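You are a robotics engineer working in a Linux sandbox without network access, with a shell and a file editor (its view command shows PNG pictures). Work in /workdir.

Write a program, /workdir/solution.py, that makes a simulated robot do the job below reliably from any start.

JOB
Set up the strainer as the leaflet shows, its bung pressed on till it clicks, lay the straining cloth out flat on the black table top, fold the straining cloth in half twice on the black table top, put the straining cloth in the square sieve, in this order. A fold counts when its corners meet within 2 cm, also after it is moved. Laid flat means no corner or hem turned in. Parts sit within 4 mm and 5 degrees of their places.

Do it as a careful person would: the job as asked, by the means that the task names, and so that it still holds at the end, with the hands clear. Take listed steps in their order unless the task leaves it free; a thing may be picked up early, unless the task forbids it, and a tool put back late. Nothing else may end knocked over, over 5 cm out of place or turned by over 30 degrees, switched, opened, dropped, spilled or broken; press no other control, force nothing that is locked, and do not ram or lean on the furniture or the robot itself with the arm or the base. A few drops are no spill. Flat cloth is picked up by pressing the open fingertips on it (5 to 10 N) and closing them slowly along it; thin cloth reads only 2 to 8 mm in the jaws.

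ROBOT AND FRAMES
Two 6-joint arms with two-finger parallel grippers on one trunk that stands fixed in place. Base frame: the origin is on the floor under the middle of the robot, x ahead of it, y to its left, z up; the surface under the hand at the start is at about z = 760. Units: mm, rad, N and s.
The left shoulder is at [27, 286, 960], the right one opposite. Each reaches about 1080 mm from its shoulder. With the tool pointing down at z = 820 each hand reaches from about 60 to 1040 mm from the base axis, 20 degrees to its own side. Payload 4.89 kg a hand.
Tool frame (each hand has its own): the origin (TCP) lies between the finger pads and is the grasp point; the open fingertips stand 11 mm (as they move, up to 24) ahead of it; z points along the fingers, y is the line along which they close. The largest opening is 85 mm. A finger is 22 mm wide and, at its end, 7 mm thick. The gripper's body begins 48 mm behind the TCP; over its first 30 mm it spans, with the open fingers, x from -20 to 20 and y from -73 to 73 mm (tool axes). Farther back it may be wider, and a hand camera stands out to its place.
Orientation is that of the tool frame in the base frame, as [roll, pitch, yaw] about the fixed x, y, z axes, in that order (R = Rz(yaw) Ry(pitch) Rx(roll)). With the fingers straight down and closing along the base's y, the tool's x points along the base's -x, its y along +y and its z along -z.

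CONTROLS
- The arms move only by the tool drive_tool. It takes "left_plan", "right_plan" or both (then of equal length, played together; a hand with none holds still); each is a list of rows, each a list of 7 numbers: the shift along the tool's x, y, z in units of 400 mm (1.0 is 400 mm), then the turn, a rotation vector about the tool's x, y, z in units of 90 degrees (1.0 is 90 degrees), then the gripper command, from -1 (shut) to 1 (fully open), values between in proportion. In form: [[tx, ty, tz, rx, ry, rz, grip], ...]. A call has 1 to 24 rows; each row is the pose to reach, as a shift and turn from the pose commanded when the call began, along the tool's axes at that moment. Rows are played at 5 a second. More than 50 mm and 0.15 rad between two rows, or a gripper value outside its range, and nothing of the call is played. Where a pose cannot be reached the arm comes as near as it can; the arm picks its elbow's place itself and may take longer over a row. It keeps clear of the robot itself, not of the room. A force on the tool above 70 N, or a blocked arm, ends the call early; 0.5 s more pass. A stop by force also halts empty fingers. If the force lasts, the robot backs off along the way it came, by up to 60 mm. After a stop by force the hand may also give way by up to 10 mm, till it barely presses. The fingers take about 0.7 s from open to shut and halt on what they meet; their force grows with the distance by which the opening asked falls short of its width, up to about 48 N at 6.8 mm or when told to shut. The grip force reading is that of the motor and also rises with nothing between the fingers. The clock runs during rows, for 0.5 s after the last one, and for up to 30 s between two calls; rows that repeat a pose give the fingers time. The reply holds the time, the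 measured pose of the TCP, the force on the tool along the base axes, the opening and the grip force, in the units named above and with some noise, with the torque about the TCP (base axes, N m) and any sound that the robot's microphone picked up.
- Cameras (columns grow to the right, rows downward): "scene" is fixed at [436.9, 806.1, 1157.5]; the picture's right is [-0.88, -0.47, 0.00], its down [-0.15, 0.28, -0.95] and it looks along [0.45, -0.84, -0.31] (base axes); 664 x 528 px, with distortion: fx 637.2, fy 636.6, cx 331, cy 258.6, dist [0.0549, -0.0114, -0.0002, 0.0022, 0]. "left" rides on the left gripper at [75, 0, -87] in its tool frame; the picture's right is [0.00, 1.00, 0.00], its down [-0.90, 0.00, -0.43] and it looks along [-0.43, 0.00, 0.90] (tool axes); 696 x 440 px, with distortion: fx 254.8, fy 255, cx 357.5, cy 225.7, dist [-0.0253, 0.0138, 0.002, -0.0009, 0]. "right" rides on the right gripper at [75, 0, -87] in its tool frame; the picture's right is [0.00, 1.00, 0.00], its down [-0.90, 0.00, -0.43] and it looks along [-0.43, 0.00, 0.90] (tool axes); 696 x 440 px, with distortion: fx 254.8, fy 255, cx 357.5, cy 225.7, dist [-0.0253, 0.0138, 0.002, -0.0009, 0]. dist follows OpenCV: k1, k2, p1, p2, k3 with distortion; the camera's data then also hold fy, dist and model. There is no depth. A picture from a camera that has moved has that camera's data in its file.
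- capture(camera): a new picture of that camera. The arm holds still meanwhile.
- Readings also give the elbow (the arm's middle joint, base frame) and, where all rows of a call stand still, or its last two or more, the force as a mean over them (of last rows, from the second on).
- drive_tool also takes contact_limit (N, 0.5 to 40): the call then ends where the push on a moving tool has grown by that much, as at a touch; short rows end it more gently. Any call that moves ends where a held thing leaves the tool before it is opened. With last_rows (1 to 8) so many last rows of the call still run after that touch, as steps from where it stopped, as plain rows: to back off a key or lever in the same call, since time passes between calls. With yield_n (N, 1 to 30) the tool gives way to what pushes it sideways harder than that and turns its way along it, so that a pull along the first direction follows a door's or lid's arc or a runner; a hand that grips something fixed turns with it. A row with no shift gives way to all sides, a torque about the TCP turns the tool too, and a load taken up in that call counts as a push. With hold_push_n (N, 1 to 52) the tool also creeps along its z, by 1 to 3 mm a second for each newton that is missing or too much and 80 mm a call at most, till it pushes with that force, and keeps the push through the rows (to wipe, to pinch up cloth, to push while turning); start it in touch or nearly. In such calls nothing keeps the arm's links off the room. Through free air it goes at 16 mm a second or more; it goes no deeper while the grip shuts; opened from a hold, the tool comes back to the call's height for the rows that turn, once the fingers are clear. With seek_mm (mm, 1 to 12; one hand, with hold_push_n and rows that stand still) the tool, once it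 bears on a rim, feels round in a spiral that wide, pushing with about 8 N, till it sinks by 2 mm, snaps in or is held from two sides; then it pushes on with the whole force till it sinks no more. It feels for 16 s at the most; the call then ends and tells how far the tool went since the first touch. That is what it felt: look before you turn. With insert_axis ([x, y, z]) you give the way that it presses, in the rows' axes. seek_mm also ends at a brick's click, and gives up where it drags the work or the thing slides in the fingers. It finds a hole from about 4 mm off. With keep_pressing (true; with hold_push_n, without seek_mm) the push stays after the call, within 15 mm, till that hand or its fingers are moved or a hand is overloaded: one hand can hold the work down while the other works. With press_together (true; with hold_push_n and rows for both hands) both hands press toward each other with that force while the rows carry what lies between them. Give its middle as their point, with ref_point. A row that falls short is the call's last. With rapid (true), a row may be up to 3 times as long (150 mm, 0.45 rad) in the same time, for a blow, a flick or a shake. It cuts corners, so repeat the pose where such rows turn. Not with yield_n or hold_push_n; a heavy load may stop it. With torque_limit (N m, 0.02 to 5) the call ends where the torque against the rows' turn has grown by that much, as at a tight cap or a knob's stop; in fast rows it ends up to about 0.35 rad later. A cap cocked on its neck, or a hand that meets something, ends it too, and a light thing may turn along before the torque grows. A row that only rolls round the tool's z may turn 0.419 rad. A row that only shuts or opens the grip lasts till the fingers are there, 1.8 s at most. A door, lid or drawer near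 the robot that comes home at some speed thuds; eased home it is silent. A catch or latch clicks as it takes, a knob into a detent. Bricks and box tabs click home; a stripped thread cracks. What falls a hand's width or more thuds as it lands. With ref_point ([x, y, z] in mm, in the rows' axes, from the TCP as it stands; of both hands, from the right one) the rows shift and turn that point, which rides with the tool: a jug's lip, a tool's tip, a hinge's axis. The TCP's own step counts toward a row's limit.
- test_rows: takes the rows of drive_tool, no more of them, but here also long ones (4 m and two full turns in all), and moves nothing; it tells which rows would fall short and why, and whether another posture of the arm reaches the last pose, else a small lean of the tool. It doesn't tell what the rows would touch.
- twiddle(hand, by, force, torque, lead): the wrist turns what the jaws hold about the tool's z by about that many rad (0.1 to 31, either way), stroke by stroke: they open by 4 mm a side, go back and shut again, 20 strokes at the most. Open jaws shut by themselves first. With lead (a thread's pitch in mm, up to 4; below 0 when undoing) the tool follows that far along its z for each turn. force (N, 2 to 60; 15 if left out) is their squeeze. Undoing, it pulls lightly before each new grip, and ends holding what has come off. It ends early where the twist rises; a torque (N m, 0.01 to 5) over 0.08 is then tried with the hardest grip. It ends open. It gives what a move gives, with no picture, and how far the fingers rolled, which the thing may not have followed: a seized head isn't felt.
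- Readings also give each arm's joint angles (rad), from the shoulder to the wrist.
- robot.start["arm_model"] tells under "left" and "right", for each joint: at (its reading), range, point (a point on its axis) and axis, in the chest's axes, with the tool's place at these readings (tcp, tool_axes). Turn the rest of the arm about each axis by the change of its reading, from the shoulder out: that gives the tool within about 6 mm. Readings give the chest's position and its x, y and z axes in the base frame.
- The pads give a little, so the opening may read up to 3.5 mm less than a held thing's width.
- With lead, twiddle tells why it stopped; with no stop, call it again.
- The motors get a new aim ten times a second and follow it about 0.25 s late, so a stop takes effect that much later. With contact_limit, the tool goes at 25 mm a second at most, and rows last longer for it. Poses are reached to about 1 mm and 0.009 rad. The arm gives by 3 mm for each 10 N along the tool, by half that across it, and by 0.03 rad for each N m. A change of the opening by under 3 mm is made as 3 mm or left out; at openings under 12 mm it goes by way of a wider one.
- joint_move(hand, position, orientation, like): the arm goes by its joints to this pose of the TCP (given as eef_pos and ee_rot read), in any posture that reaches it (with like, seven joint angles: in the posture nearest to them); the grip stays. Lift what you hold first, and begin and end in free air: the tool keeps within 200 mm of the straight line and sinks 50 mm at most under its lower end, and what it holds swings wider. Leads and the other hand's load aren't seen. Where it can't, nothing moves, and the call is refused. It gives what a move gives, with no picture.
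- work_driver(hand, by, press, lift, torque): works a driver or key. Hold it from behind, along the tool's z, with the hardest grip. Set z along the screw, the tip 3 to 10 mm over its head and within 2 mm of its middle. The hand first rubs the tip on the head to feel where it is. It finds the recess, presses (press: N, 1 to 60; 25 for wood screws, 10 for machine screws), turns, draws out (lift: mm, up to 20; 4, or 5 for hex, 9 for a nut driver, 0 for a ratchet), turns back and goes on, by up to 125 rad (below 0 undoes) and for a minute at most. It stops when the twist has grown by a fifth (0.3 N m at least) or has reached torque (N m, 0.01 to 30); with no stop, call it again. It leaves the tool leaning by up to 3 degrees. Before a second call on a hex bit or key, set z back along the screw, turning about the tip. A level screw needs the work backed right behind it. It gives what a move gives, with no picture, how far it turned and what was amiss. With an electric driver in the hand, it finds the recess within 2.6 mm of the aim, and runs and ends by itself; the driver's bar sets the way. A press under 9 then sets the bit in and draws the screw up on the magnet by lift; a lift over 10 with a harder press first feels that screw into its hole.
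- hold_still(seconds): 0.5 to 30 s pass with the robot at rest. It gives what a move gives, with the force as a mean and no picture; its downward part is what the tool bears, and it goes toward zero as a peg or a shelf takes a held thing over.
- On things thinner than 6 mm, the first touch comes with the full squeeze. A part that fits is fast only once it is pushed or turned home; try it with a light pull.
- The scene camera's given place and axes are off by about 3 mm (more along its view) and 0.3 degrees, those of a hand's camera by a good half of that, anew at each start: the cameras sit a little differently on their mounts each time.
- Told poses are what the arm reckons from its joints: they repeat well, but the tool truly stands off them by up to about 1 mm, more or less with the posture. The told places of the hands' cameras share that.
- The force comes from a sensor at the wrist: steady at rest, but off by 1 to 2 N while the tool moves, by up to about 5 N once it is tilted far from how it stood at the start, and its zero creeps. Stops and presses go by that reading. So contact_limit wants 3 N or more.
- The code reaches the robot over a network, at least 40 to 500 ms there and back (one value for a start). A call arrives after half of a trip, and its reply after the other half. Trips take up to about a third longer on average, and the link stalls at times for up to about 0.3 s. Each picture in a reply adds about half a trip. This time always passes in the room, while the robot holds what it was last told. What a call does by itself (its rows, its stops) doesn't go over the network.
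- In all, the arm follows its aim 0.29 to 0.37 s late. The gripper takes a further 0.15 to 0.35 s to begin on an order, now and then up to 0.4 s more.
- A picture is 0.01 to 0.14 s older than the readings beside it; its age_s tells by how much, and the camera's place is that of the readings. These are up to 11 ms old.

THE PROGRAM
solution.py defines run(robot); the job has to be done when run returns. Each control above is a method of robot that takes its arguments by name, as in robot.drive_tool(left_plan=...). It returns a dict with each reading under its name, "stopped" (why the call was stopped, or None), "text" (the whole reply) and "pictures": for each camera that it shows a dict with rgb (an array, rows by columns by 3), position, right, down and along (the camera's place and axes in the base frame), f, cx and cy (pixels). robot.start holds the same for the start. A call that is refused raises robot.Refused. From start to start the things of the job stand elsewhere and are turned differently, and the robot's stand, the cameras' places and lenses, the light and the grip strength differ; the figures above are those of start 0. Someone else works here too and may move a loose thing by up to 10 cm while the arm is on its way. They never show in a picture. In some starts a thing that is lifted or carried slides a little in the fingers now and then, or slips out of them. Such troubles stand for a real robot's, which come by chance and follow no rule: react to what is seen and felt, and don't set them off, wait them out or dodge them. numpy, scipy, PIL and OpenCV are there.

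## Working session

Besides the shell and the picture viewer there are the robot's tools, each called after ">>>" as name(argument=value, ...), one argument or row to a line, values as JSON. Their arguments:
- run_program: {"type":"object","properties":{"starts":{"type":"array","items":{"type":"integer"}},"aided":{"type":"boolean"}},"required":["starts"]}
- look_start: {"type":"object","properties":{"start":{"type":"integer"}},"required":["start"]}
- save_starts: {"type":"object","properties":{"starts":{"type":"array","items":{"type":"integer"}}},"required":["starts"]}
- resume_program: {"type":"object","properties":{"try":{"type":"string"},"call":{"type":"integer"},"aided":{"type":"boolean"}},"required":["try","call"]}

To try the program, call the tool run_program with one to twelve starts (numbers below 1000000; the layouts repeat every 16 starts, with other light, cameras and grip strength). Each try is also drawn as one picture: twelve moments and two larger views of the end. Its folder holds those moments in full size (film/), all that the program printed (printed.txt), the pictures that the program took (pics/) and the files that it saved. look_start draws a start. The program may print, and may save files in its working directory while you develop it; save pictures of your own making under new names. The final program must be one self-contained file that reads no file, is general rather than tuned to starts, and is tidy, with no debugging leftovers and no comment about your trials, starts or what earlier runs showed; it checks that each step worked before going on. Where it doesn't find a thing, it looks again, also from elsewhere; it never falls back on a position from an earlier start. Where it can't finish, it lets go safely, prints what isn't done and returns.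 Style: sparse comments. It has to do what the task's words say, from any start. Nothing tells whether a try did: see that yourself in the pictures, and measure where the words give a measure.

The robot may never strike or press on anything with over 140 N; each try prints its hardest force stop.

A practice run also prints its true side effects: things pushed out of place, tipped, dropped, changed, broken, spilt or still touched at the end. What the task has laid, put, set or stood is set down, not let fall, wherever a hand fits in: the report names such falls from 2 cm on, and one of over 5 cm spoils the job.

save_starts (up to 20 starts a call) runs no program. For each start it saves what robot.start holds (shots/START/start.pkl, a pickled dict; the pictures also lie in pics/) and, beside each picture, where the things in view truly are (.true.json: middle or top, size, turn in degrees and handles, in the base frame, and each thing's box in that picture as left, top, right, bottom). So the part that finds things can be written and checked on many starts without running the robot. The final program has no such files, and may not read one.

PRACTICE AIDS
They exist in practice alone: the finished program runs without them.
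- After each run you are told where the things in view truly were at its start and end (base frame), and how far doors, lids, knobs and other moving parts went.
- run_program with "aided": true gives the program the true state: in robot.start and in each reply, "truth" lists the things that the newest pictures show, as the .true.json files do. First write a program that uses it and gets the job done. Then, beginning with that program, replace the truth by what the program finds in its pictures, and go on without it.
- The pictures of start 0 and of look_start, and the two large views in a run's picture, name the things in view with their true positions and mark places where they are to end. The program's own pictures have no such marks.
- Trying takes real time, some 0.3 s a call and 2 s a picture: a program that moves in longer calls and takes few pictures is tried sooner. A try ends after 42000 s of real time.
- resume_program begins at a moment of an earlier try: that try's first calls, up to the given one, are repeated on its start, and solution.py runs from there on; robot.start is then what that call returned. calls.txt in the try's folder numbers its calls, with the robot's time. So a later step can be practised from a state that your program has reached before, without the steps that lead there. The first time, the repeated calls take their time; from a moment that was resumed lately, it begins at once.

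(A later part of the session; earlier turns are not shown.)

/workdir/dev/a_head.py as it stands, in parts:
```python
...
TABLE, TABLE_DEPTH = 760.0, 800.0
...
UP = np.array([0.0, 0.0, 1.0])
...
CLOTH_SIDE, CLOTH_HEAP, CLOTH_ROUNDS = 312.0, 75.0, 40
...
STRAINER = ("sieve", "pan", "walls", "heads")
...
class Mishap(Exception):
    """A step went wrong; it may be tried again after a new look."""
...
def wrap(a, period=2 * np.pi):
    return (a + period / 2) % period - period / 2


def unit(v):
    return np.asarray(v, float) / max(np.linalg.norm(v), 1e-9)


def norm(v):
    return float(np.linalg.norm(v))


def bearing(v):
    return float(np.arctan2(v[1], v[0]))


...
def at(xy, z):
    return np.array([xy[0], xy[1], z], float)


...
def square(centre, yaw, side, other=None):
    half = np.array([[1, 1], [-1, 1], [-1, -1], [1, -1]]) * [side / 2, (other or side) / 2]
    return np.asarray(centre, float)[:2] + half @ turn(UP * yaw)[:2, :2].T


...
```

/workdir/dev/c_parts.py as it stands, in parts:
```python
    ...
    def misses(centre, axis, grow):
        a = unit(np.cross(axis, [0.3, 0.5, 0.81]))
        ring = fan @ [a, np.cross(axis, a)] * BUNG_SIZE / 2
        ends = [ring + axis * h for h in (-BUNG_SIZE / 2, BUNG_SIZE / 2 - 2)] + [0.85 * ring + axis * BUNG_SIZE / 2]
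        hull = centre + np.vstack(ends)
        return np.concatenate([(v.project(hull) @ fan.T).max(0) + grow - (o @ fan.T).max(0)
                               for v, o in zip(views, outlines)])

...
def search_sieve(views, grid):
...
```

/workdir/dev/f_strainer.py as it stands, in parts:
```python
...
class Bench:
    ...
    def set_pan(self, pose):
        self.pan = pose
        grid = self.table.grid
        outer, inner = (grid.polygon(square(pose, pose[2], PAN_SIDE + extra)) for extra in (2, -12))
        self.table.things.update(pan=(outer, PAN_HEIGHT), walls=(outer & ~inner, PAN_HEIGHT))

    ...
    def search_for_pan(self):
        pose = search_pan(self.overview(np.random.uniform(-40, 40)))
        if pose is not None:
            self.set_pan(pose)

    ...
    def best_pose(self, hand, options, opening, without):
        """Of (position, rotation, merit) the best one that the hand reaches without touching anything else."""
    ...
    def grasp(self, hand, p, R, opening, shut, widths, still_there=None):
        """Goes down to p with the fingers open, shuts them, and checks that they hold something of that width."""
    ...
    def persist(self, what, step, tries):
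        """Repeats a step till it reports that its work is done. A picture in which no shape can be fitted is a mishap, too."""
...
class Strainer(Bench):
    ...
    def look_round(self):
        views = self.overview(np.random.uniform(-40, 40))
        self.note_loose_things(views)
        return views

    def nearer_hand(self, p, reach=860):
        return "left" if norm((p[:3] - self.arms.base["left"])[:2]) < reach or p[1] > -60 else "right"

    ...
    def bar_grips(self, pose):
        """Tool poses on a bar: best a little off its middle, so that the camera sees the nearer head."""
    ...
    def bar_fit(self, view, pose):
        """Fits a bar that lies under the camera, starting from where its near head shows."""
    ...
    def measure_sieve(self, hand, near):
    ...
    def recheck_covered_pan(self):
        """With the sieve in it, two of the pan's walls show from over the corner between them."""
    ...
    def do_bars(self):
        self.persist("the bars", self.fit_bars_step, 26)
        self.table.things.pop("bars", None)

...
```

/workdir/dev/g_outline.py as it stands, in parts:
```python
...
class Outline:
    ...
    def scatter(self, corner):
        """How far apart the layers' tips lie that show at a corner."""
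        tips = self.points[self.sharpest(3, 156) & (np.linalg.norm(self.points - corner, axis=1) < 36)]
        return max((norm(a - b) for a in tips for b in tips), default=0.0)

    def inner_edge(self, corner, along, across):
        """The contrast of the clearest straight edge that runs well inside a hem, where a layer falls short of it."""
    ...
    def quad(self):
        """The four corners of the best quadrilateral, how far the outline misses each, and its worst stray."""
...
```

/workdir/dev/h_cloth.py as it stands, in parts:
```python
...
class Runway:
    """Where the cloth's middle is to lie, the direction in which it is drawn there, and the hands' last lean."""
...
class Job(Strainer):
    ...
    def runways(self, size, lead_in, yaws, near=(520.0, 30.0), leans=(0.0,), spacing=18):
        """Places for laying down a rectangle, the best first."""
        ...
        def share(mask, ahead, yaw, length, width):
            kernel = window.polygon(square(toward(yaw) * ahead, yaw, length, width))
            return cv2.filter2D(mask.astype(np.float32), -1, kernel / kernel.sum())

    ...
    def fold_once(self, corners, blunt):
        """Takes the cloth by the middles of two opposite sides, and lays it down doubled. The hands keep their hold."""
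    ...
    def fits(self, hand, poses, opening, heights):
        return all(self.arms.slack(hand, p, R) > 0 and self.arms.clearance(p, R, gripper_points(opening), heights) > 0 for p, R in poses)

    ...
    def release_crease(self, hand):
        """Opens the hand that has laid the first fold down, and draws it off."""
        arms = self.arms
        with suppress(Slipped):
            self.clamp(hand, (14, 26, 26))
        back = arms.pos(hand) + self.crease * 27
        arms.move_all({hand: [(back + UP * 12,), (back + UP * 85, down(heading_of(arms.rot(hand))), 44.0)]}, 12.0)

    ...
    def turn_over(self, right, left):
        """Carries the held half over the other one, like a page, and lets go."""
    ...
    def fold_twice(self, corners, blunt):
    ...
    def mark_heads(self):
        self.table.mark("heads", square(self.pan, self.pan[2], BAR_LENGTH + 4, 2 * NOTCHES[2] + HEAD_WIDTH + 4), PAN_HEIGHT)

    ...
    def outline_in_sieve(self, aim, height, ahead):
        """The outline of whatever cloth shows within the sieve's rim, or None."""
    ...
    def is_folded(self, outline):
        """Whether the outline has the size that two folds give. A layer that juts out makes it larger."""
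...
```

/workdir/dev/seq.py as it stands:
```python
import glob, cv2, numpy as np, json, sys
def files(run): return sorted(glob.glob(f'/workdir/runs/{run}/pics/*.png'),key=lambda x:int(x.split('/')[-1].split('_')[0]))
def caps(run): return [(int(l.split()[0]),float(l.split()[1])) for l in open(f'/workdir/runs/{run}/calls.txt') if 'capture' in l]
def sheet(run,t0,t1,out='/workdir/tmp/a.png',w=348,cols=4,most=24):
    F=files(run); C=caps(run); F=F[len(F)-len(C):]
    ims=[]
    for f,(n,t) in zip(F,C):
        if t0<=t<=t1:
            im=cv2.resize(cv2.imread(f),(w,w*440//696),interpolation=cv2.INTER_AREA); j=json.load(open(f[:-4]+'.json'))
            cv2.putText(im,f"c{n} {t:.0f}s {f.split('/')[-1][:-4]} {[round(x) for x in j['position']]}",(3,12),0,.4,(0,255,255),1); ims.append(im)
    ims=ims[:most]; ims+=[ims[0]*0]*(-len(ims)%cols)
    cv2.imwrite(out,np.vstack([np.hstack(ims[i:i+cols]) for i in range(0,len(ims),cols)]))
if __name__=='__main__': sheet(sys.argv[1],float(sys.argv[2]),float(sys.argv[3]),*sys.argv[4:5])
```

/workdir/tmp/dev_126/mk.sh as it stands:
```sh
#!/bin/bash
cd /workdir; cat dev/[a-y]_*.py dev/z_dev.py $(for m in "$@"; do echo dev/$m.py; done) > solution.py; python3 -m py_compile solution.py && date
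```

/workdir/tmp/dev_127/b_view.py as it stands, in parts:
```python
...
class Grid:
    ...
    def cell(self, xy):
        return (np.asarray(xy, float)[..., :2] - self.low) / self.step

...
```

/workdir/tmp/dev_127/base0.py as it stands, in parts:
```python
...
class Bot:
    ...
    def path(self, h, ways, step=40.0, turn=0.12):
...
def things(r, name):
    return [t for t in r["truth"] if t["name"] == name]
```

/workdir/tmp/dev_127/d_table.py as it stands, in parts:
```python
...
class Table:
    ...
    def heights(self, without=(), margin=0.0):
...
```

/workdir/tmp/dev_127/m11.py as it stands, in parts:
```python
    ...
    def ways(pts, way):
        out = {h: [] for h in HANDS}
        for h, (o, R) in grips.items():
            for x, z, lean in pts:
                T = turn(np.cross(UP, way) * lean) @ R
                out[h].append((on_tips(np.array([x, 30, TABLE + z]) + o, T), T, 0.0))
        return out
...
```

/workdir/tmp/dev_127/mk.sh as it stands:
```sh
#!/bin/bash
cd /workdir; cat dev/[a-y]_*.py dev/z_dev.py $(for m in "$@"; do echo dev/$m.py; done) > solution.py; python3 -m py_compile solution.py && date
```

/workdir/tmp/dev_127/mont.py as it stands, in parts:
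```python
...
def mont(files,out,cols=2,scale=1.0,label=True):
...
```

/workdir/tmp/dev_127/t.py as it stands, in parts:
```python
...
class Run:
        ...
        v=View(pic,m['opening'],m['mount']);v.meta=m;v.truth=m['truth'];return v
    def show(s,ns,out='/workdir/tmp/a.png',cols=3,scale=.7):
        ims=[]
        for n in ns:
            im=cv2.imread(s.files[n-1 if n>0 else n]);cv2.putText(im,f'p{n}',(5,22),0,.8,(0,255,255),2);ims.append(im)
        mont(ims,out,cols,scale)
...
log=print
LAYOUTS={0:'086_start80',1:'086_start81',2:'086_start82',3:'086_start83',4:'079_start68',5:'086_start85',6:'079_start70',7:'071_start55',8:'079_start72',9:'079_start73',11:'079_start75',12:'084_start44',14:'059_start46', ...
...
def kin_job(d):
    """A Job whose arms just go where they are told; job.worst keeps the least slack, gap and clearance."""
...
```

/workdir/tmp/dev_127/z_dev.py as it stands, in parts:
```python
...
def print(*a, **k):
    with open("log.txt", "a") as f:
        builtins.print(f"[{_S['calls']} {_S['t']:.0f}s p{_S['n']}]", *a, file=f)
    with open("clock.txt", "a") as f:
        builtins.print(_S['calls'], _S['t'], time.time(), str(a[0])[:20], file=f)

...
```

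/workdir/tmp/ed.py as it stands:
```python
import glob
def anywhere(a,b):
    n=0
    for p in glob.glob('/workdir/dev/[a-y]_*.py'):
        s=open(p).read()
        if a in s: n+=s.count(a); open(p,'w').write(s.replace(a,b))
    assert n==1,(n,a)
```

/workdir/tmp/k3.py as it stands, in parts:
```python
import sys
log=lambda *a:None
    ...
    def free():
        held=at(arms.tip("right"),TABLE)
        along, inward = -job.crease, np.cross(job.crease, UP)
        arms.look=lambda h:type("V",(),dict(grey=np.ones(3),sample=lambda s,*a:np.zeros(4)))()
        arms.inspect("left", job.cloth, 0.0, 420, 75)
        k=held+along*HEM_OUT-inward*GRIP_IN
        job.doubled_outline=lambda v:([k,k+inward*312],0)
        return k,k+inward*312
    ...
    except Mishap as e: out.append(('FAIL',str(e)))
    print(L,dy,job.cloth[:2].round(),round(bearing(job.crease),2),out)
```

>>> run_program(
  starts=[58],
  aided=true,
)

```text
start 58: the program ran to its end; ended at 15 s after 35 calls; force stops 0; side effects: none; picture: runs/130_start58/film.png
truly, at the start (base frame, mm): straining pan middle [518.0, 347.0, 790.0], turned 6.0 degrees; support bar middle [401.0, -375.0, 781.0], turned -80.0 degrees; support bar middle [446.0, -367.0, 781.0], turned -80.0 degrees; support bar middle [491.0, -358.0, 781.0], turned -80.0 degrees; square sieve middle [719.0, -381.0, 786.0], turned -30.0 degrees; drain bung middle [409.0, 85.0, 772.0], turned 19.0 degrees; straining cloth middle [664.0, 48.0, 779.0], its own corners [[634.0, 30.0, 761.0], [719.0, 2.0, 761.0], [773.0, 80.0, 761.0], [589.0, 144.0, 761.0]], 27% lying open; black table top top [625.0, 100.0, 760.0], turned 0.0 degrees; square sieve top [719.0, -381.0, 772.0], turned -30.0 degrees; sieve board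 middle [566.0, -345.0, 768.0], turned -80.0 degrees; aluminium guide bar middle [650.0, 630.0, 769.0], turned -2.0 degrees; strainer leaflet middle [868.0, 82.0, 893.0], turned -94.0 degrees
truly, at the end (base frame, mm): straining pan middle [518.0, 347.0, 790.0], turned 6.0 degrees; support bar middle [401.0, -375.0, 781.0], turned -80.0 degrees; support bar middle [446.0, -367.0, 781.0], turned -80.0 degrees; support bar middle [491.0, -358.0, 781.0], turned -80.0 degrees; square sieve middle [719.0, -381.0, 786.0], turned -30.0 degrees; drain bung middle [409.0, 85.0, 772.0], turned 19.0 degrees; straining cloth middle [664.0, 48.0, 779.0], its own corners [[634.0, 30.0, 761.0], [719.0, 2.0, 761.0], [773.0, 80.0, 761.0], [589.0, 144.0, 761.0]], 27% lying open; black table top top [625.0, 100.0, 760.0], turned 0.0 degrees; square sieve top [719.0, -381.0, 772.0], turned -30.0 degrees; sieve board middle [566.0, -345.0, 768.0], turned -80.0 degrees; strainer leaflet middle [868.0, 82.0, 893.0], turned -94.0 degrees
```

```bash
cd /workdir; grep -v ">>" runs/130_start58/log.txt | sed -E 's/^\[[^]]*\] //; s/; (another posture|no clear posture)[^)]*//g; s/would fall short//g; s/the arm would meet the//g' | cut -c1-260
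```

```text
438 -71 0 0.6 every row is in reach
438 -71 0 0.3 every row is in reach
422 -134 0 0.6 right hand : row 4, 5, 6 (row 4:  other arm; short by 4.0 mm and 0.157 rad)
422 -134 0 0.3 every row is in reach
437 -98 0.17 0.6 every row is in reach
437 -98 0.17 0.3 every row is in reach
425 -110 0.17 0.6 every row is in reach
425 -110 0.17 0.3 every row is in reach
432 -104 0 0.6 every row is in reach
432 -104 0 0.3 every row is in reach
371 -131 0.17 0.6 every row is in reach
371 -131 0.17 0.3 every row is in reach
365 -110 0.17 0.6 every row is in reach
365 -110 0.17 0.3 every row is in reach
414 -89 0 0.6 every row is in reach
414 -89 0 0.3 every row is in reach
461 -68 0.17 0.6 every row is in reach
461 -68 0.17 0.3 every row is in reach
415 -70 0.35 0.6 every row is in reach
415 -70 0.35 0.3 every row is in reach
509 -23 0.17 0.6 every row is in reach
509 -23 0.17 0.3 every row is in reach
380 -150 0 0.6 every row is in reach
380 -150 0 0.3 every row is in reach
400 -100 -0.17 0.6 left hand : row 12, 13, 14 (row 12:  other arm; short by 8.0 mm and 0.0 rad)
400 -100 -0.17 0.3 left hand : row 12, 13, 14 (row 12:  other arm; short by 8.0 mm and 0.0 rad)
488 14 0.52 0.6 every row is in reach
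488 14 0.52 0.3 every row is in reach
491 -38 0.17 0.6 every row is in reach
491 -38 0.17 0.3 every row is in reach
508 -10 0.35 0.6 every row is in reach
508 -10 0.35 0.3 every row is in reach
```

```bash
cd /workdir; cat > tmp/e3.py <<'EOF'
exec(open('/workdir/tmp/ed.py').read())
anywhere("((edge + along * 45 - inward * 30 + UP * 80, 0.4, raised, 0.6),","((edge + along * 45 - inward * 30 + UP * 80, 0.4, raised, 0.3),")
anywhere('''                if self.folded and self.is_folded(outline):
                    return True
''','''                if self.folded and self.is_folded(outline) and self.corners_meet(outline):
                    return True
                print("the cloth: it hasn't kept its folds in the sieve")
''')
anywhere('''    def crease_side(self, corners):''','''    def corners_meet(self, outline):
        """Whether, seen also from close by, no layer lags behind at the open corner of the cloth in the sieve."""
        corners = outline.quad()[0]
        before, tip, after, _ = np.roll(corners, -self.crease_side(corners), 0)
        hems = unit(before - tip), unit(after - tip)
        close = self.outline_in_sieve(at(tip, outline.z), 210, 25) or outline
        log("meet", [(o.scatter(tip), o.inner_edge(tip, *hems), o.inner_edge(tip, *hems[::-1])) for o in (outline, close)])
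        return all(o.scatter(tip) < 18 and max(o.inner_edge(tip, *hems), o.inner_edge(tip, *hems[::-1])) < 10 for o in (outline, close))

    def crease_side(self, corners):''')
EOF
python3 tmp/e3.py; cat > tmp/q5.py <<'EOF'
from t import *
import t
t.log=lambda *a:None
ims=[]
for L in range(16):
    job=kin_job(LAYOUTS[L]);arms=job.arms;job.span=266;g=job.table.grid
    H=job.table.heights(("cloth",),0)
    im=np.zeros(g.shape+(3,),np.uint8); im[job.table.top]=50; im[H>TABLE]=(120,80,40); im[H>TABLE+40]=(60,160,60)
    def poly(P,col): cv2.polylines(im,[np.array([g.cell(p)[::-1] for p in P],np.int32)],True,col,1)
    r=job.runways((312,312),80,np.pi+np.radians([0,8,-8,16,-16,25,-25]))[0]
    c=square(r.centre,bearing(r.way),312); poly(c,(255,255,255)); poly(square(r.centre-r.way*246,bearing(r.way),180,312),(160,160,160))
    job.fold_once(c,np.zeros(4))
    poly(square(job.cloth,bearing(job.crease),156,312),(0,255,255)); poly(square(job.cloth-job.crease*154,bearing(job.crease),150,312),(0,0,255))
    im=np.ascontiguousarray(im[::-1,::-1]); ys,xs=np.nonzero(job.table.top[::-1,::-1]); im=im[ys.min():ys.max()+10,xs.min():xs.max()]
    im=cv2.resize(im,(380,230)); cv2.putText(im,str(L),(3,14),0,.5,(0,255,255),1); ims.append(im)
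mont(ims,'/workdir/tmp/a.png',4,1)
EOF
dev/py < tmp/q5.py | grep -v -E "^(plan|pinched|span)"
```

```text
(no output)
```

View /workdir/tmp/a.png

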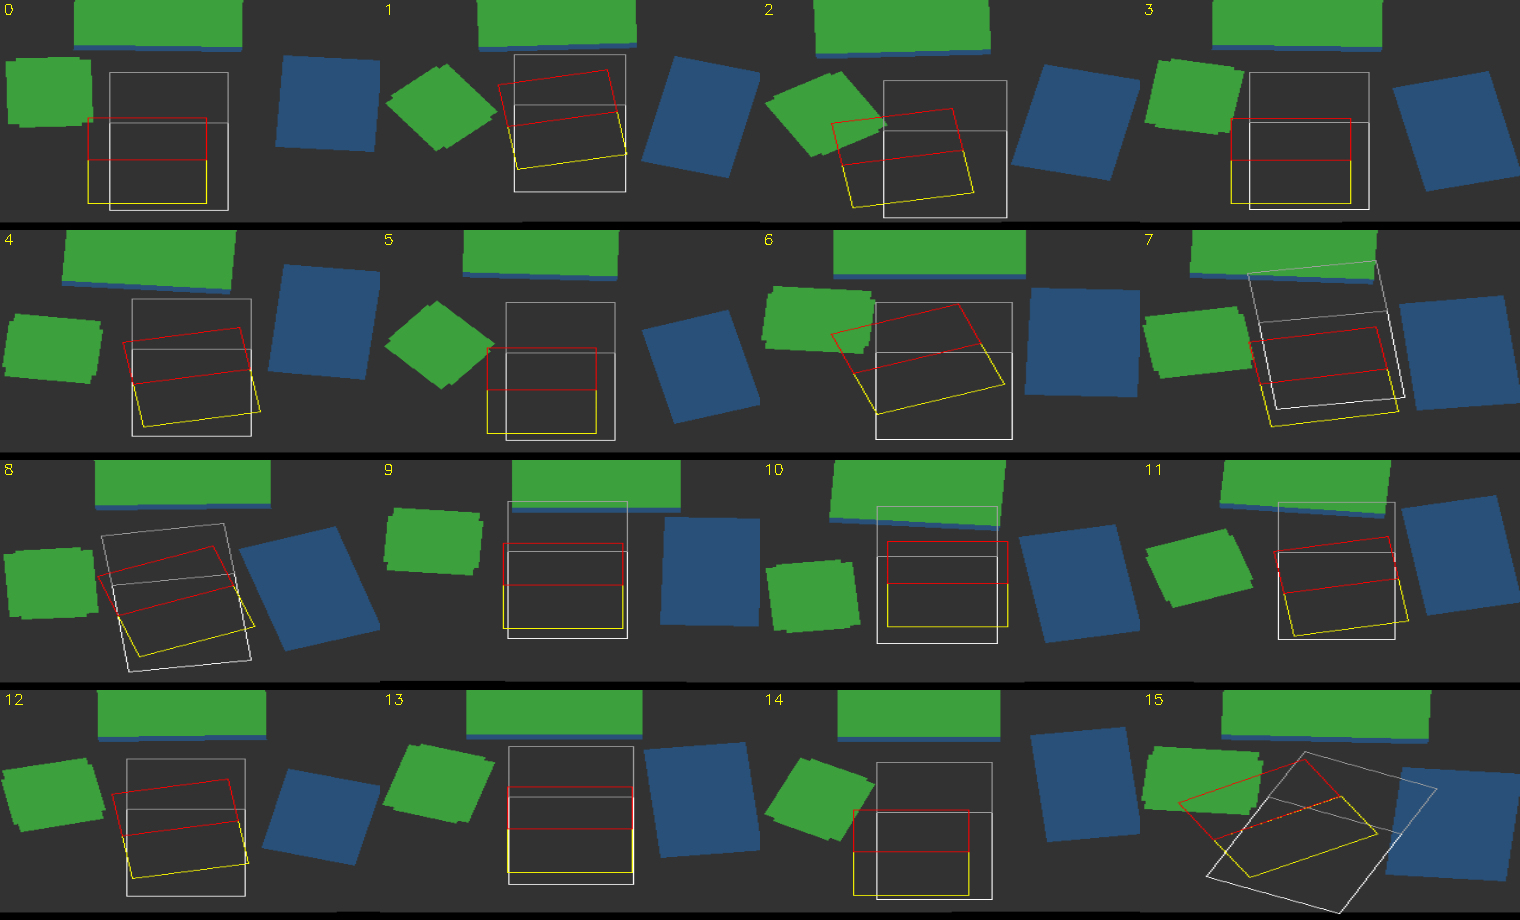

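```bash
cd /workdir; cat > tmp/e4.py <<'EOF'
exec(open('/workdir/tmp/ed.py').read())
anywhere('''            score -= 60 * share(unsafe, -(size[0] + lead_in) / 2, yaw, lead_in, size[1])
''','''            score -= share(60 * unsafe + 900 * snagging, -(size[0] + lead_in) / 2, yaw, lead_in, size[1])
''')
anywhere('''        unsafe = tall | ~table.top & (grid.xy[..., 0] > table.edge + 20)
''','''        unsafe = tall | ~table.top & (grid.xy[..., 0] > table.edge + 20)
        snagging = tall & (table.heights(("cloth", "board", *STRAINER), 10) <= TABLE)
''')
anywhere("(CLOTH_SIDE / 2 + 24, CLOTH_SIDE), 60, yaws","(CLOTH_SIDE / 2 + 24, CLOTH_SIDE), 120, yaws")
EOF
python3 tmp/e4.py; sed -i 's/    im=np.ascontiguousarray(im\[::-1,::-1\]);/    held=at(arms.tip("right"),TABLE);al=-job.crease;print(L,held[:2].round(),round(bearing(al),2),job.tracing_slants(held,held+al*HEM_OUT-np.cross(UP,al)*GRIP_IN,al,job.obstacles()),round(np.arccos(-arms.rot("left")[2,2]),2),round(job.turning_cost(job.cloth+job.crease*63.5,al,job.obstacles())))\n&/' tmp/q5.py; dev/py < tmp/q5.py | grep -v -E "^(plan|pinched|span)"; sed -n 1,45p dev/d_table.py
```

```text
0 [440. -98.] -0.0 (0.8, 0.7) 0.7 0
1 [494. -20.] 0.17 (0.8, 0.7) 0.7 0
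2 [ 312. -156.] -0.35 None 0.7 400
3 [438. -86.] -0.0 (0.8, 0.7) 0.7 0
4 [461. -68.] 0.17 (0.8, 0.7) 0.7 0
5 [426. -83.] -0.0 (0.8, 0.7) 0.7 0
6 [446. -43.] 0.52 (0.8, 0.7) 0.7 22
7 [ 398. -107.] -0.0 (0.8, 0.7) 0.7 332
8 [427. -70.] 0.35 (0.8, 0.7) 0.7 8
9 [420. -95.] -0.0 (0.8, 0.7) 0.7 0
10 [ 422. -134.] -0.0 (0.8, 0.7) 0.7 16
11 [437. -98.] 0.17 (0.8, 0.7) 0.7 0
12 [491. -38.] 0.17 (0.8, 0.7) 0.7 0
13 [420. -95.] -0.0 (0.8, 0.7) 0.7 0
14 [ 428. -125.] -0.0 (0.8, 0.7) 0.7 0
15 [402.  -3.] -0.35 None 0.55 400

# ---------------------------------------------------------------- the table

class Table:
    """What stands where on the table, as a map of heights."""

    def __init__(self):
        self.grid = Grid((150, -800), (1250, 850), 3.0)
        self.top = np.zeros(self.grid.shape, bool)
        self.edge, self.things = 0.0, {}
        self.leaflet = np.zeros(self.grid.shape)

    def mark(self, name, corners, height):
        self.things[name] = self.grid.polygon(corners), height

    def heights(self, without=(), margin=0.0):
        out = self.leaflet.copy()
        for name, (mask, height) in self.things.items():
            if name not in without:
                out = np.maximum(out, mask * height)
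        if margin:
            out = cv2.dilate(out, disc(np.ceil(margin / self.grid.step)))
        return TABLE + out

    def bare(self, without=()):
        return self.top & (self.heights(without) <= TABLE)

    def room(self, without=()):
        """The distance from each cell to the nearest thing or edge."""
        return ndimage.distance_transform_edt(np.pad(self.bare(without), 1))[1:-1, 1:-1] * self.grid.step

    def zone(self, view, without=()):
        """The pixels in which only the table top, the cloth or the things named can show."""
        rows, cols = np.indices(view.grey.shape)
        px = np.dstack([cols, rows])[::2, ::2].astype(float)
        heights = self.heights(("cloth", *without), 6.0)
        ok = self.grid.value(morph(self.top, cv2.MORPH_ERODE, 1), view.on_plane(px, TABLE))
        for z in TABLE + np.array([0.5, 20, 40, 60, 84]):
            ok &= self.grid.value(heights, view.on_plane(px, z), 0) < z
        return cv2.resize(ok.astype(np.uint8), view.grey.shape[::-1], interpolation=cv2.INTER_NEAREST) > 0

    def find_top(self, views):
        """The top ends toward the robot where the floor begins to show."""
        grid = self.grid
        floor = []
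```

View /workdir/tmp/a.png

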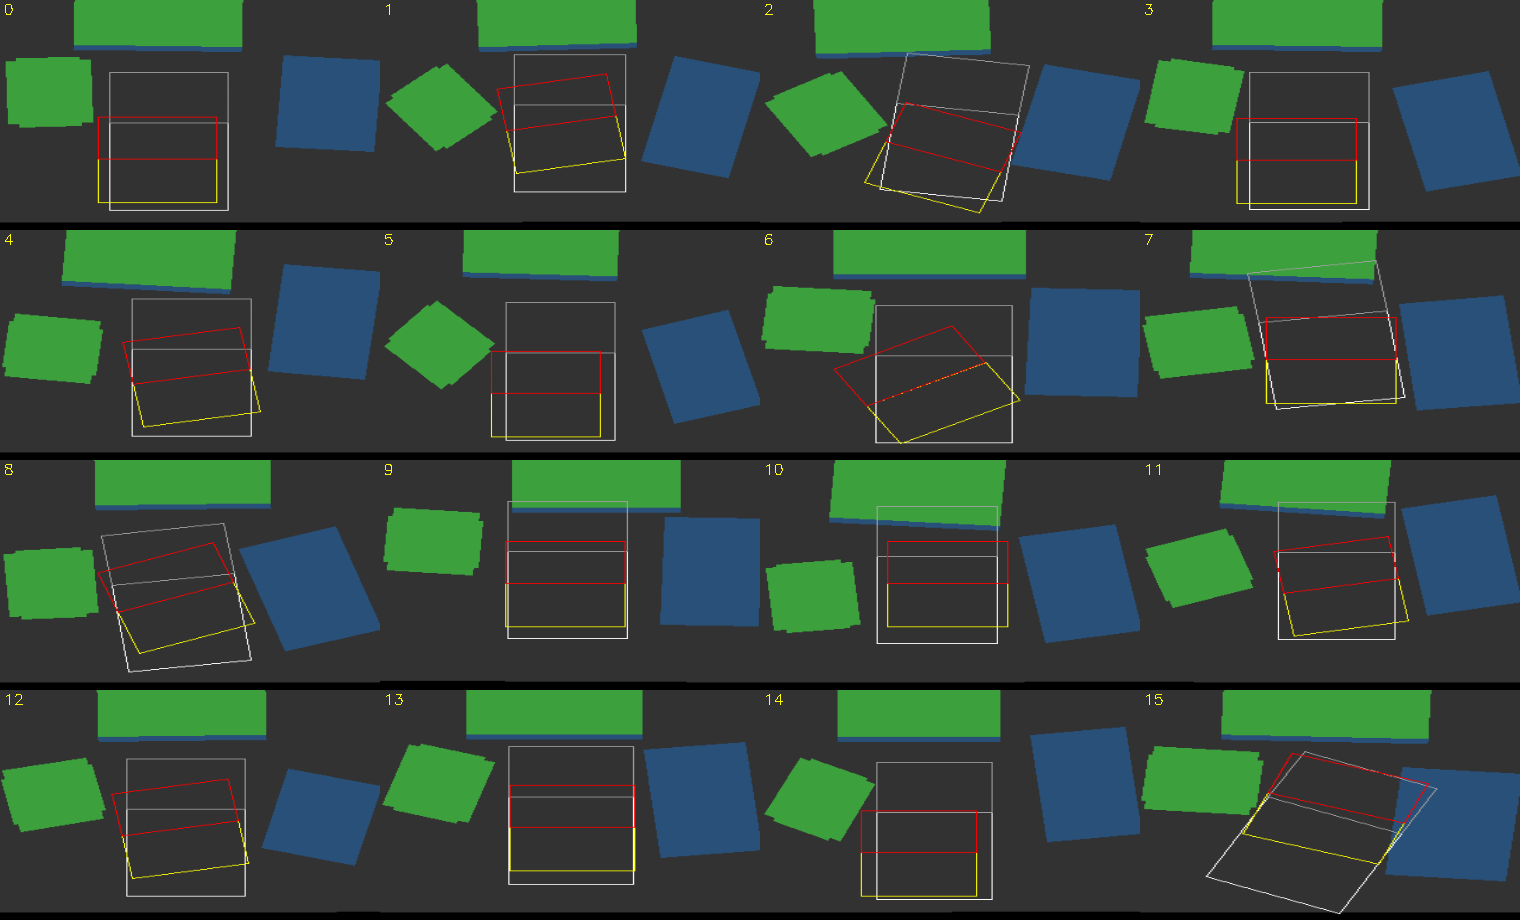

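```bash
cd /workdir; cat > tmp/e5.py <<'EOF'
exec(open('/workdir/tmp/ed.py').read())
anywhere('''            score -= share(60 * unsafe + 900 * snagging, -(size[0] + lead_in) / 2, yaw, lead_in, size[1])
''','''            brushing, snagging = (share(mask, -(size[0] + lead_in) / 2, yaw, lead_in, size[1]) for mask in (unsafe, strainer))
            score -= 60 * brushing
''')
anywhere("        snagging = tall & (table","        strainer = tall & (table")
anywhere("found.append(Runway(total[cell], at(","found.append(Runway(total[cell] - 700 * snagging[cell], at(")
anywhere('''                for _ in range(6):
                    cell''','''                for _ in range(8):
                    cell''')
EOF
python3 tmp/e5.py; sed -i 's/(380,230)/(380,215)/' tmp/q5.py; time dev/py < tmp/q5.py | grep -v -E "^(plan|pinched|span)"
```

```text
0 [452. -98.] -0.0 (0.8, 0.7) 0.7 0
1 [509. -23.] 0.17 (0.8, 0.7) 0.7 0
2 [ 350. -143.] -0.0 (0.8, 0.55) 0.55 10
3 [ 438. -110.] -0.0 (0.8, 0.7) 0.7 0
4 [461. -68.] 0.17 (0.8, 0.7) 0.7 0
5 [452. -98.] -0.0 (0.8, 0.7) 0.7 0
6 [467.  -7.] 0.52 (0.8, 0.7) 0.25 22
7 [ 365. -110.] 0.17 (0.8, 0.7) 0.7 0
8 [415. -70.] 0.35 (0.8, 0.7) 0.7 16
9 [420. -95.] -0.0 (0.8, 0.7) 0.7 0
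10 [ 422. -134.] -0.0 (0.8, 0.7) 0.7 16
11 [437. -98.] 0.17 (0.8, 0.7) 0.7 0
12 [491. -38.] 0.17 (0.8, 0.7) 0.7 0
13 [420. -95.] -0.0 (0.8, 0.7) 0.7 0
14 [ 452. -131.] -0.0 (0.8, 0.7) 0.7 0
15 [469.   2.] 0.35 (0.8, 0.55) 0.25 10
real	2m22.399s
user	2m18.579s
sys	0m1.451s
```

View /workdir/tmp/a.png

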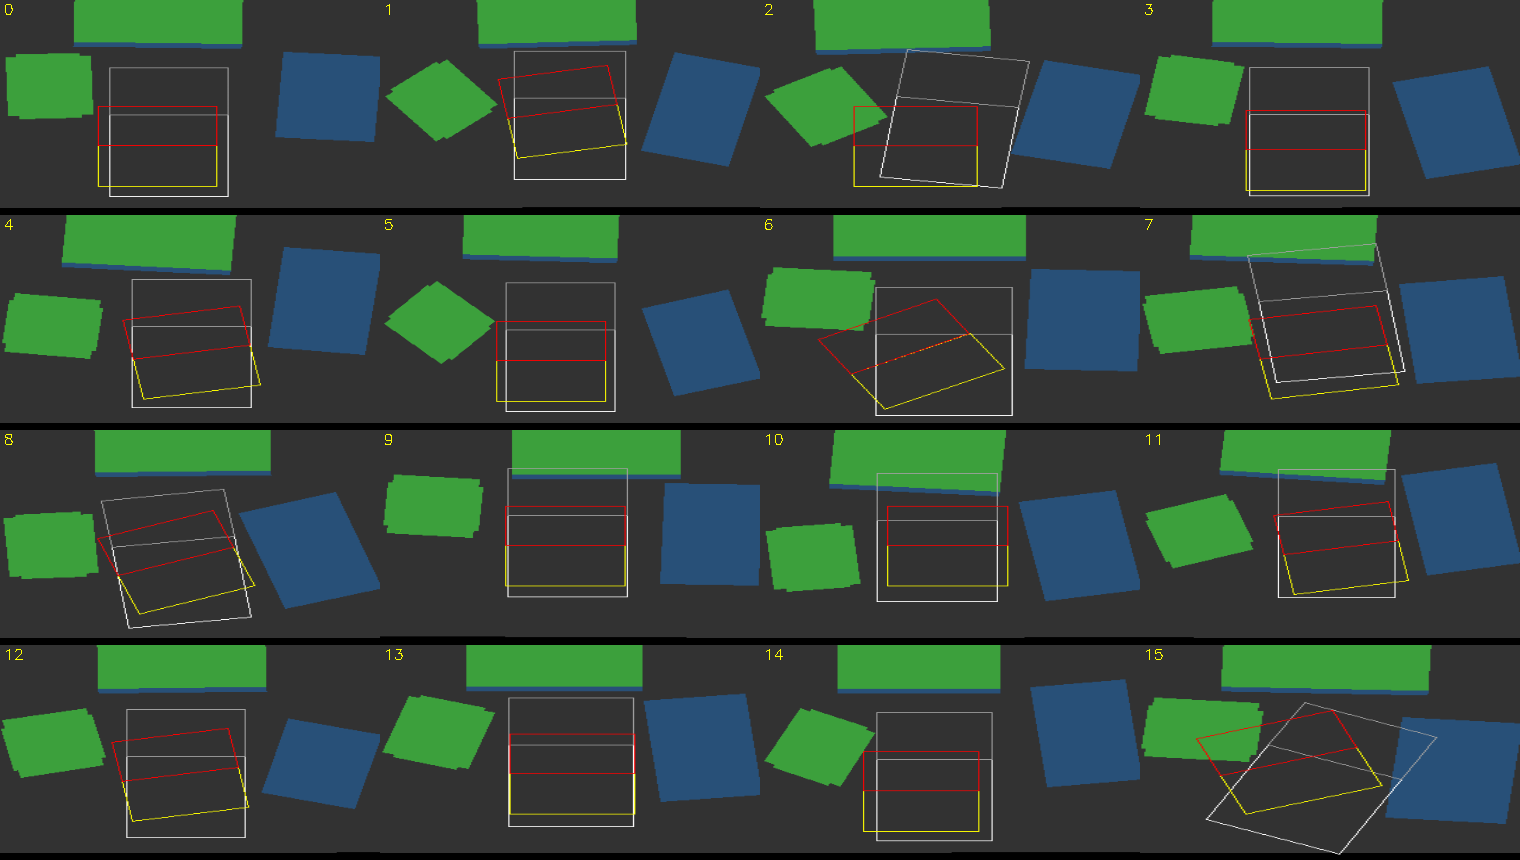

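```bash
cd /workdir; nproc; cat > tmp/e6.py <<'EOF'
exec(open('/workdir/tmp/ed.py').read())
anywhere('self.fits("left", ways["left"][2:], 44, heights)','self.fits("left", ways["left"], 44, heights)')
anywhere("score -= 60 * brushing\n","score -= 60 * brushing + 200 * snagging\n")
anywhere("700 * snagging[cell]","500 * snagging[cell]")
# sieve
anywhere('''        """Follows a shift of the whole strainer, and seats the sieve anew if it has been unseated."""
        before, pose = self.sieve, self.measure_sieve("left", self.sieve)
        if norm(pose[:3] - before[:3]) > 1.5 or norm(pose[4:6]) > 0.025:
            self.set_pan(self.pan + np.r_[pose[:2] - before[:2], wrap(pose[3] - before[3], np.pi / 2)])
            self.recheck_covered_pan()
            self.table.things.pop("heads")
            self.sieve, self.sighting = None, pose
            self.persist("the sieve", self.fit_sieve_step, 8)
            self.mark_heads()
''','''        """Follows a shift of the whole strainer, and sets it up anew if the sieve has been unseated."""
        before, pose = self.sieve, None
        with suppress(Mishap):
            pose = self.measure_sieve("left", before)
        level = pose is not None and abs(pose[2] - before[2]) < 4 and norm(pose[4:6]) < 0.025
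        if level and norm(pose[:3] - before[:3]) < 1.5:
            return
        self.table.things.pop("heads")
        self.sieve = self.sighting = None
        if pose is not None and norm(pose[:3] - before[:3]) < 25 or level:
            self.set_pan(self.pan + level * np.r_[pose[:2] - before[:2], wrap(pose[3] - before[3], np.pi / 2)])
            with suppress(Mishap):
                self.recheck_covered_pan()
        else:
            self.pan_lost = True
            self.do_bars()
        self.sighting = pose
        self.persist("the sieve", self.fit_sieve_step, 8)
        self.mark_heads()
''')
EOF
echo; grep -n "def search_pan" -A32 dev/c_parts.py; grep -n "def notch_evidence" -A16 dev/c_parts.py;  grep -n "def find_board" -A22 dev/d_table.py
```

```text
2

33:def search_pan(views):
34-    """The pan's place and its yaw up to a quarter turn: a square of edges at the height of its rim."""
35-    grid = Grid((200, -500), (1200, 800), 2.0)
36-    plane = grid.plane(TABLE + PAN_HEIGHT)
37-    slopes, foreign = [], np.zeros(grid.shape, np.float32)
38-    for view in views:
39-        flat, seen = np.log(view.sample(view.grey, plane) + 20), view.sees(plane)
40-        seen = morph(seen, cv2.MORPH_ERODE, 2)
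41-        slopes.append([cv2.Sobel(flat, cv2.CV_32F, *d, ksize=3) * seen / 8 for d in ((0, 1), (1, 0))] + [seen])
42-        coloured = np.maximum(view.tint(1), view.tint(2)) > 0.12
43-        foreign = np.maximum(foreign, view.sample(coloured.astype(np.float32), plane) * seen)
44-    weight = np.maximum(sum(s[2].astype(np.float32) for s in slopes), 1.5)
45-    plain = cv2.blur(foreign, (90, 90)) < 0.04
46-    half, size = PAN_SIDE / 2 / grid.step, 171
47-    best = (0.0, None)
48-    for yaw in np.radians(np.arange(0, 90, 2.0)):
49-        sides = []
50-        for k in range(4):
51-            d = toward(yaw + k * np.pi / 2)[:2]
52-            fall = sum(np.clip(-(gx * d[0] + gy * d[1]), 0, 0.08) for gx, gy, _ in slopes) / weight
53-            ends = size // 2 + half * (d + np.outer([-0.95, 0.95], [-d[1], d[0]]))
54-            kernel = np.zeros((size, size), np.float32)
55-            cv2.line(kernel, *(tuple(int(round(16 * c)) for c in e[::-1]) for e in ends), 1.0, 1, shift=4)
56-            sides.append(cv2.filter2D(cv2.dilate(fall.astype(np.float32), disc(1)), -1, kernel / kernel.sum()))
57-        score = (np.mean(sides, 0) + np.min(sides, 0)) * plain
58-        cell = np.unravel_index(np.argmax(score), grid.shape)
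59-        if score[cell] > best[0]:
60-            best = score[cell], np.r_[grid.place(cell), yaw]
61-    return best[1] if best[0] > 0.06 else None
62-
63-
64-def notch_evidence(views, pose):
65-    """How much more the rim is broken at the notches' places on the pan's x walls than on its y walls."""
64:def notch_evidence(views, pose):
65-    """How much more the rim is broken at the notches' places on the pan's x walls than on its y walls."""
66-    score = np.zeros(2)
67-    offsets = np.arange(-14, 14.1, 1.0)
68-    for view in views:
69-        for k in range(4):
70-            d = toward(pose[2] + k * np.pi / 2)
71-            for notch in NOTCHES:
72-                rim = at(pose, TABLE + PAN_HEIGHT) + d * (PAN_SIDE / 2 - 1.5)
73-                rim = rim + np.outer(notch + offsets, np.cross(UP, d))
74-                if view.sees(rim).all():
75-                    level = np.log(view.sample(view.grey, rim) + 10)
76-                    gap = level[np.abs(offsets) < 5].mean()
77-                    score[k % 2] += np.clip(min(level[:5].mean(), level[-5:].mean()) - gap, -0.3, 0.3)
78-    return score[0] - score[1]
79-
80-
74:    def find_board(self, views):
75-        grid = self.grid
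76-        masks = [np.maximum(v.tint(2), v.tint(1)) > 0.1 for v in views]
77-        plane = grid.plane(TABLE + BOARD_HEIGHT)
78-        votes = sum((v.sample(v.tint(2), plane) > 0.12) * v.sees(plane) * 1.0 for v in views)
79-        blue = (votes > 0) & common_mask(views, [morph(m, cv2.MORPH_CLOSE, 8) for m in masks], grid, plane[0, 0, 2], 1)
80-        blue = morph(morph(blue & (grid.xy[..., 0] > grid.xy[self.top][:, 0].min()), cv2.MORPH_OPEN, 2), cv2.MORPH_CLOSE, 6)
81-        found = blobs(blue, 25000 / grid.step ** 2)
82-        if not found:
83-            return False
84-        self.mark("board", cv2.boxPoints(cv2.minAreaRect(grid.xy[found[0]].astype(np.float32))), RAIL_HEIGHT)
85-        return True
86-
87-    def find_leaflet(self, views):
88-        """The leaflet's foot is the long straight step from the dark table to white paper."""
89-        grid = self.grid
90-        plane = grid.plane(TABLE + 2)
91-        total, count = np.zeros(grid.shape, np.float32), np.zeros(grid.shape, np.float32)
92-        for v in views:
93-            level = np.log(v.sample(whiteness(v), plane) + 20)
94-            seen = morph(v.sees(plane), cv2.MORPH_ERODE, 3)
95-            total += np.clip(np.roll(level, -2, 0) - np.roll(level, 2, 0), 0, 0.7) * seen
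96-            count += seen
```

```bash
cd /workdir; cat > tmp/e6.py <<'EOF'
exec(open('/workdir/tmp/ed.py').read())
anywhere('self.fits("left", ways["left"][2:], 44, heights)','self.fits("left", ways["left"], 44, heights)')
anywhere("score -= 60 * brushing\n","score -= 60 * brushing + 200 * snagging\n")
anywhere("700 * snagging[cell]","500 * snagging[cell]")
anywhere('''        """Follows a shift of the whole strainer, and seats the sieve anew if it has been unseated."""
        before, pose = self.sieve, self.measure_sieve("left", self.sieve)
        if norm(pose[:3] - before[:3]) > 1.5 or norm(pose[4:6]) > 0.025:
            self.set_pan(self.pan + np.r_[pose[:2] - before[:2], wrap(pose[3] - before[3], np.pi / 2)])
            self.recheck_covered_pan()
            self.table.things.pop("heads")
            self.sieve, self.sighting = None, pose
            self.persist("the sieve", self.fit_sieve_step, 8)
            self.mark_heads()
''','''        """Follows a shift of the whole strainer, and sets it up anew if the sieve has been unseated."""
        before, pose = self.sieve, self.find_sieve_again()
        if norm(pose[:3] - before[:3]) < 1.5 and norm(pose[4:6]) < 0.025:
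            return
        off_pan = pose[2] < before[2] - 10
        if not off_pan:
            self.set_pan(self.pan + np.r_[pose[:2] - before[:2], wrap(pose[3] - before[3], np.pi / 2)])
            self.sieve = pose
            self.recheck_covered_pan()
        del self.table.things["heads"]
        self.sieve, self.pan_lost = None, off_pan
        if off_pan:
            self.do_bars()
        self.sighting = pose
        self.persist("the sieve", self.fit_sieve_step, 8)
        self.mark_heads()
''')
anywhere('''    def check_sieve(self):''','''    def find_sieve_again(self):
        with suppress(Mishap):
            return self.measure_sieve("left", self.sieve)
        near = search_sieve(self.look_round(), self.table.grid)
        if near is None:
            raise Mishap("the sieve can't be seen")
        return self.measure_sieve(self.nearer_hand(near, 800), near)

    def check_sieve(self):''')
anywhere('''                self.turn_over(*free)
                self.folded = True
                return
        self.release_crease("right")
''','''                self.turn_over(*free)
                return True
        print("the cloth: the second fold couldn't be begun")
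        self.release_crease("right")
        return False
''')
anywhere('''            self.smoothed, self.widest, self.held = 0.0, 0.0, []
            self.fold_twice(corners, blunt)
            self.check_sieve()
''','''            self.smoothed, self.widest, self.held, self.folded = 0.0, 0.0, [], False
            folded = self.fold_twice(corners, blunt)
            self.check_sieve()
            self.folded = folded
''')
anywhere('''        grip = (self.best_pose(hand, self.bar_grips(pose), 28, ("board", "pan"))
                or self.best_pose(hand, self.bar_grips(pose), 20, ("board", "pan", "bars")))
        if grip is None:
            self.misses.append(pose)
            raise Mishap("no way to reach the bar")
        p, R, frame, neat = grip
        if flat:
            self.grasp(hand, p, R, 28, 0, (7, 13), lambda view: self.bar_fit(view, pose)[1] > 0.5)
        else:
            self.grasp(hand, p + R[:, 2] * 3, R, 32, 0, (7, 17))
''','''        grips = [(p, R, merit + self.rng.normal() * min(self.fumbles // 2, 3), *rest) for p, R, merit, *rest in self.bar_grips(pose)]
        for ignored, opening in itertools.product((1, 2, 3), (28, 20)[self.fumbles % 2:]):
            grip = self.best_pose(hand, grips, opening, ("pan", "board", "bars")[:ignored])
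            if grip is not None:
                break
        else:
            self.misses.append(pose)
            raise Mishap("no way to reach the bar")
        p, R, frame, neat = grip
        self.fumbles += 1
        if flat:
            self.grasp(hand, p, R, opening, 0, (7, 13), lambda view: self.bar_fit(view, pose)[1] > 0.5)
        else:
            self.grasp(hand, p + R[:, 2] * 3, R, opening + 4, 0, (7, 17))
        self.fumbles = 0
''')
anywhere("        self.pressed = False\n","        self.pressed, self.fumbles = False, 0\n")
anywhere("        self.rng = np.random.default_rng(0)\n","")
anywhere("        self.pan_lost, self.first_views = False, []\n","        self.pan_lost, self.first_views = False, []\n        self.rng = np.random.default_rng(0)\n")
EOF
python3 tmp/e6.py; sed -i 's/np.random.uniform(-40, 40)/self.rng.uniform(-40, 40)/' dev/f_strainer.py; grep -n "np.random" dev/[a-y]_*.py
sed -i 's/^for L in range(16):/for L in range(int(os.environ.get("P",0)),16,2):/; s/^import sys$/import sys,os/; s/    print(L,dy,job.cloth/    print(L,info,job.cloth/' tmp/k3.py
sed -i 's/^        job.doubled_outline=lambda/        global info; info=(held[:2].round(),round(bearing(along),2),job.tracing_slants(held,k,along,job.obstacles()),round(float(np.arccos(-arms.rot("right")[2,2])),2))\n&/' tmp/k3.py
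dev/mk.sh m8; for P in 0 1; do (P=$P OMP_NUM_THREADS=1 dev/py < tmp/k3.py | grep -v -E "^(plan|pinched|span|lay|slants|STATE|bare)" > tmp/k3_$P.txt) & done; wait; sort -n tmp/k3_?.txt
```

```text
dev/f_strainer.py:12:        self.rng = np.random.default_rng(0)
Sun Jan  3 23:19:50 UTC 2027
0 (array([440., -98.]), -0.0, (0.8, 0.7), 0.7) [504. 112.] 1.59 [('put_in_sieve', {'clear': -31})]
1 (array([512., -23.]), 0.17, (0.8, 0.7), 0.7) [538. 195.] 0.68 [('release_crease', {'slack': -6}), ('put_in_sieve', {'clear': -31})]
2 (array([ 312., -156.]), -0.35, None, 0.7) [444.  20.] 0.53 [('release_crease', {'slack': -2}), ('grip_corner', {'gap': -42}), ('turn_over', {'gap': 15}), ('grip_fold', {'gap': 17}), ('put_in_sieve', {'clear': -31})]
3 (array([438., -86.]), -0.0, (0.8, 0.7), 0.7) [501. 124.] 1.39 [('release_crease', {'slack': -7}), ('put_in_sieve', {'clear': -31})]
4 (array([461., -68.]), 0.17, (0.8, 0.7), 0.7) [487. 150.] -0.12 [('release_crease', {'slack': -7}), ('put_in_sieve', {'clear': -31})]
5 (array([426., -80.]), -0.0, (0.8, 0.7), 0.7) [489. 130.] 0.82 [('release_crease', {'slack': -21}), ('put_in_sieve', {'clear': -31})]
6 (array([449., -34.]), 0.52, (0.8, 0.7), 0.7) [399. 180.] -0.08 [('fold_once', {'slack': -1}), ('turn_over', {'gap': 28}), ('put_in_sieve', {'clear': -31})]
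7 (array([ 365., -110.]), 0.17, (0.8, 0.7), 0.7) [391. 108.] 0.17 [('fold_once', {'slack': -6}), ('release_crease', {'slack': -12}), ('put_in_sieve', {'clear': -31})]
8 (array([415., -70.]), 0.35, (0.8, 0.7), 0.7) [402. 149.] 0.06 [('fold_once', {'slack': -6}), ('release_crease', {'slack': -7}), ('put_in_sieve', {'clear': -31})]
9 (array([420., -95.]), -0.0, (0.8, 0.7), 0.7) [483. 115.] -0.08 [('release_crease', {'slack': -12}), ('put_in_sieve', {'clear': -31})]
10 (array([ 392., -134.]), -0.0, (0.8, 0.7), 0.7) [456.  76.] 1.67 [('put_in_sieve', {'clear': -31})]
11 (array([437., -98.]), 0.17, (0.8, 0.7), 0.7) [463. 120.] 0.32 [('put_in_sieve', {'clear': -31})]
12 (array([491., -38.]), 0.17, (0.8, 0.7), 0.7) [517. 180.] 0.21 [('release_crease', {'slack': -11}), ('put_in_sieve', {'clear': -31})]
13 (array([420., -95.]), -0.0, (0.8, 0.7), 0.7) [483. 115.] -0.3 [('release_crease', {'slack': -12}), ('put_in_sieve', {'clear': -31})]
14 (array([ 428., -122.]), -0.0, (0.7, 0.7), 0.7) [492.  88.] 1.14 [('put_in_sieve', {'clear': -31})]
15 (array([402.,  -3.]), -0.35, None, 0.55) [534. 173.] -0.1 [('release_crease', {'slack': -18}), ('grip_corner', {'gap': -55}), ('turn_over', {'gap': -16, 'clear': -41}), ('put_in_sieve', {'slack': -48, 'clear': -31})]
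```

```bash
cd /workdir; grep -c . runs/129_start1012/calls.txt; tail -1 runs/129_start1012/calls.txt; python3 - <<'EOF'
import sys; sys.path.insert(0,'/workdir/dev')
from seq import *
F=files('129_start1012')[-3:]
cv2.imwrite('/workdir/tmp/b.png',np.hstack([cv2.resize(cv2.imread(f),None,fx=.7,fy=.7) for f in F]))
EOF
```

```text
399
399 697.9 s drive_tool
```

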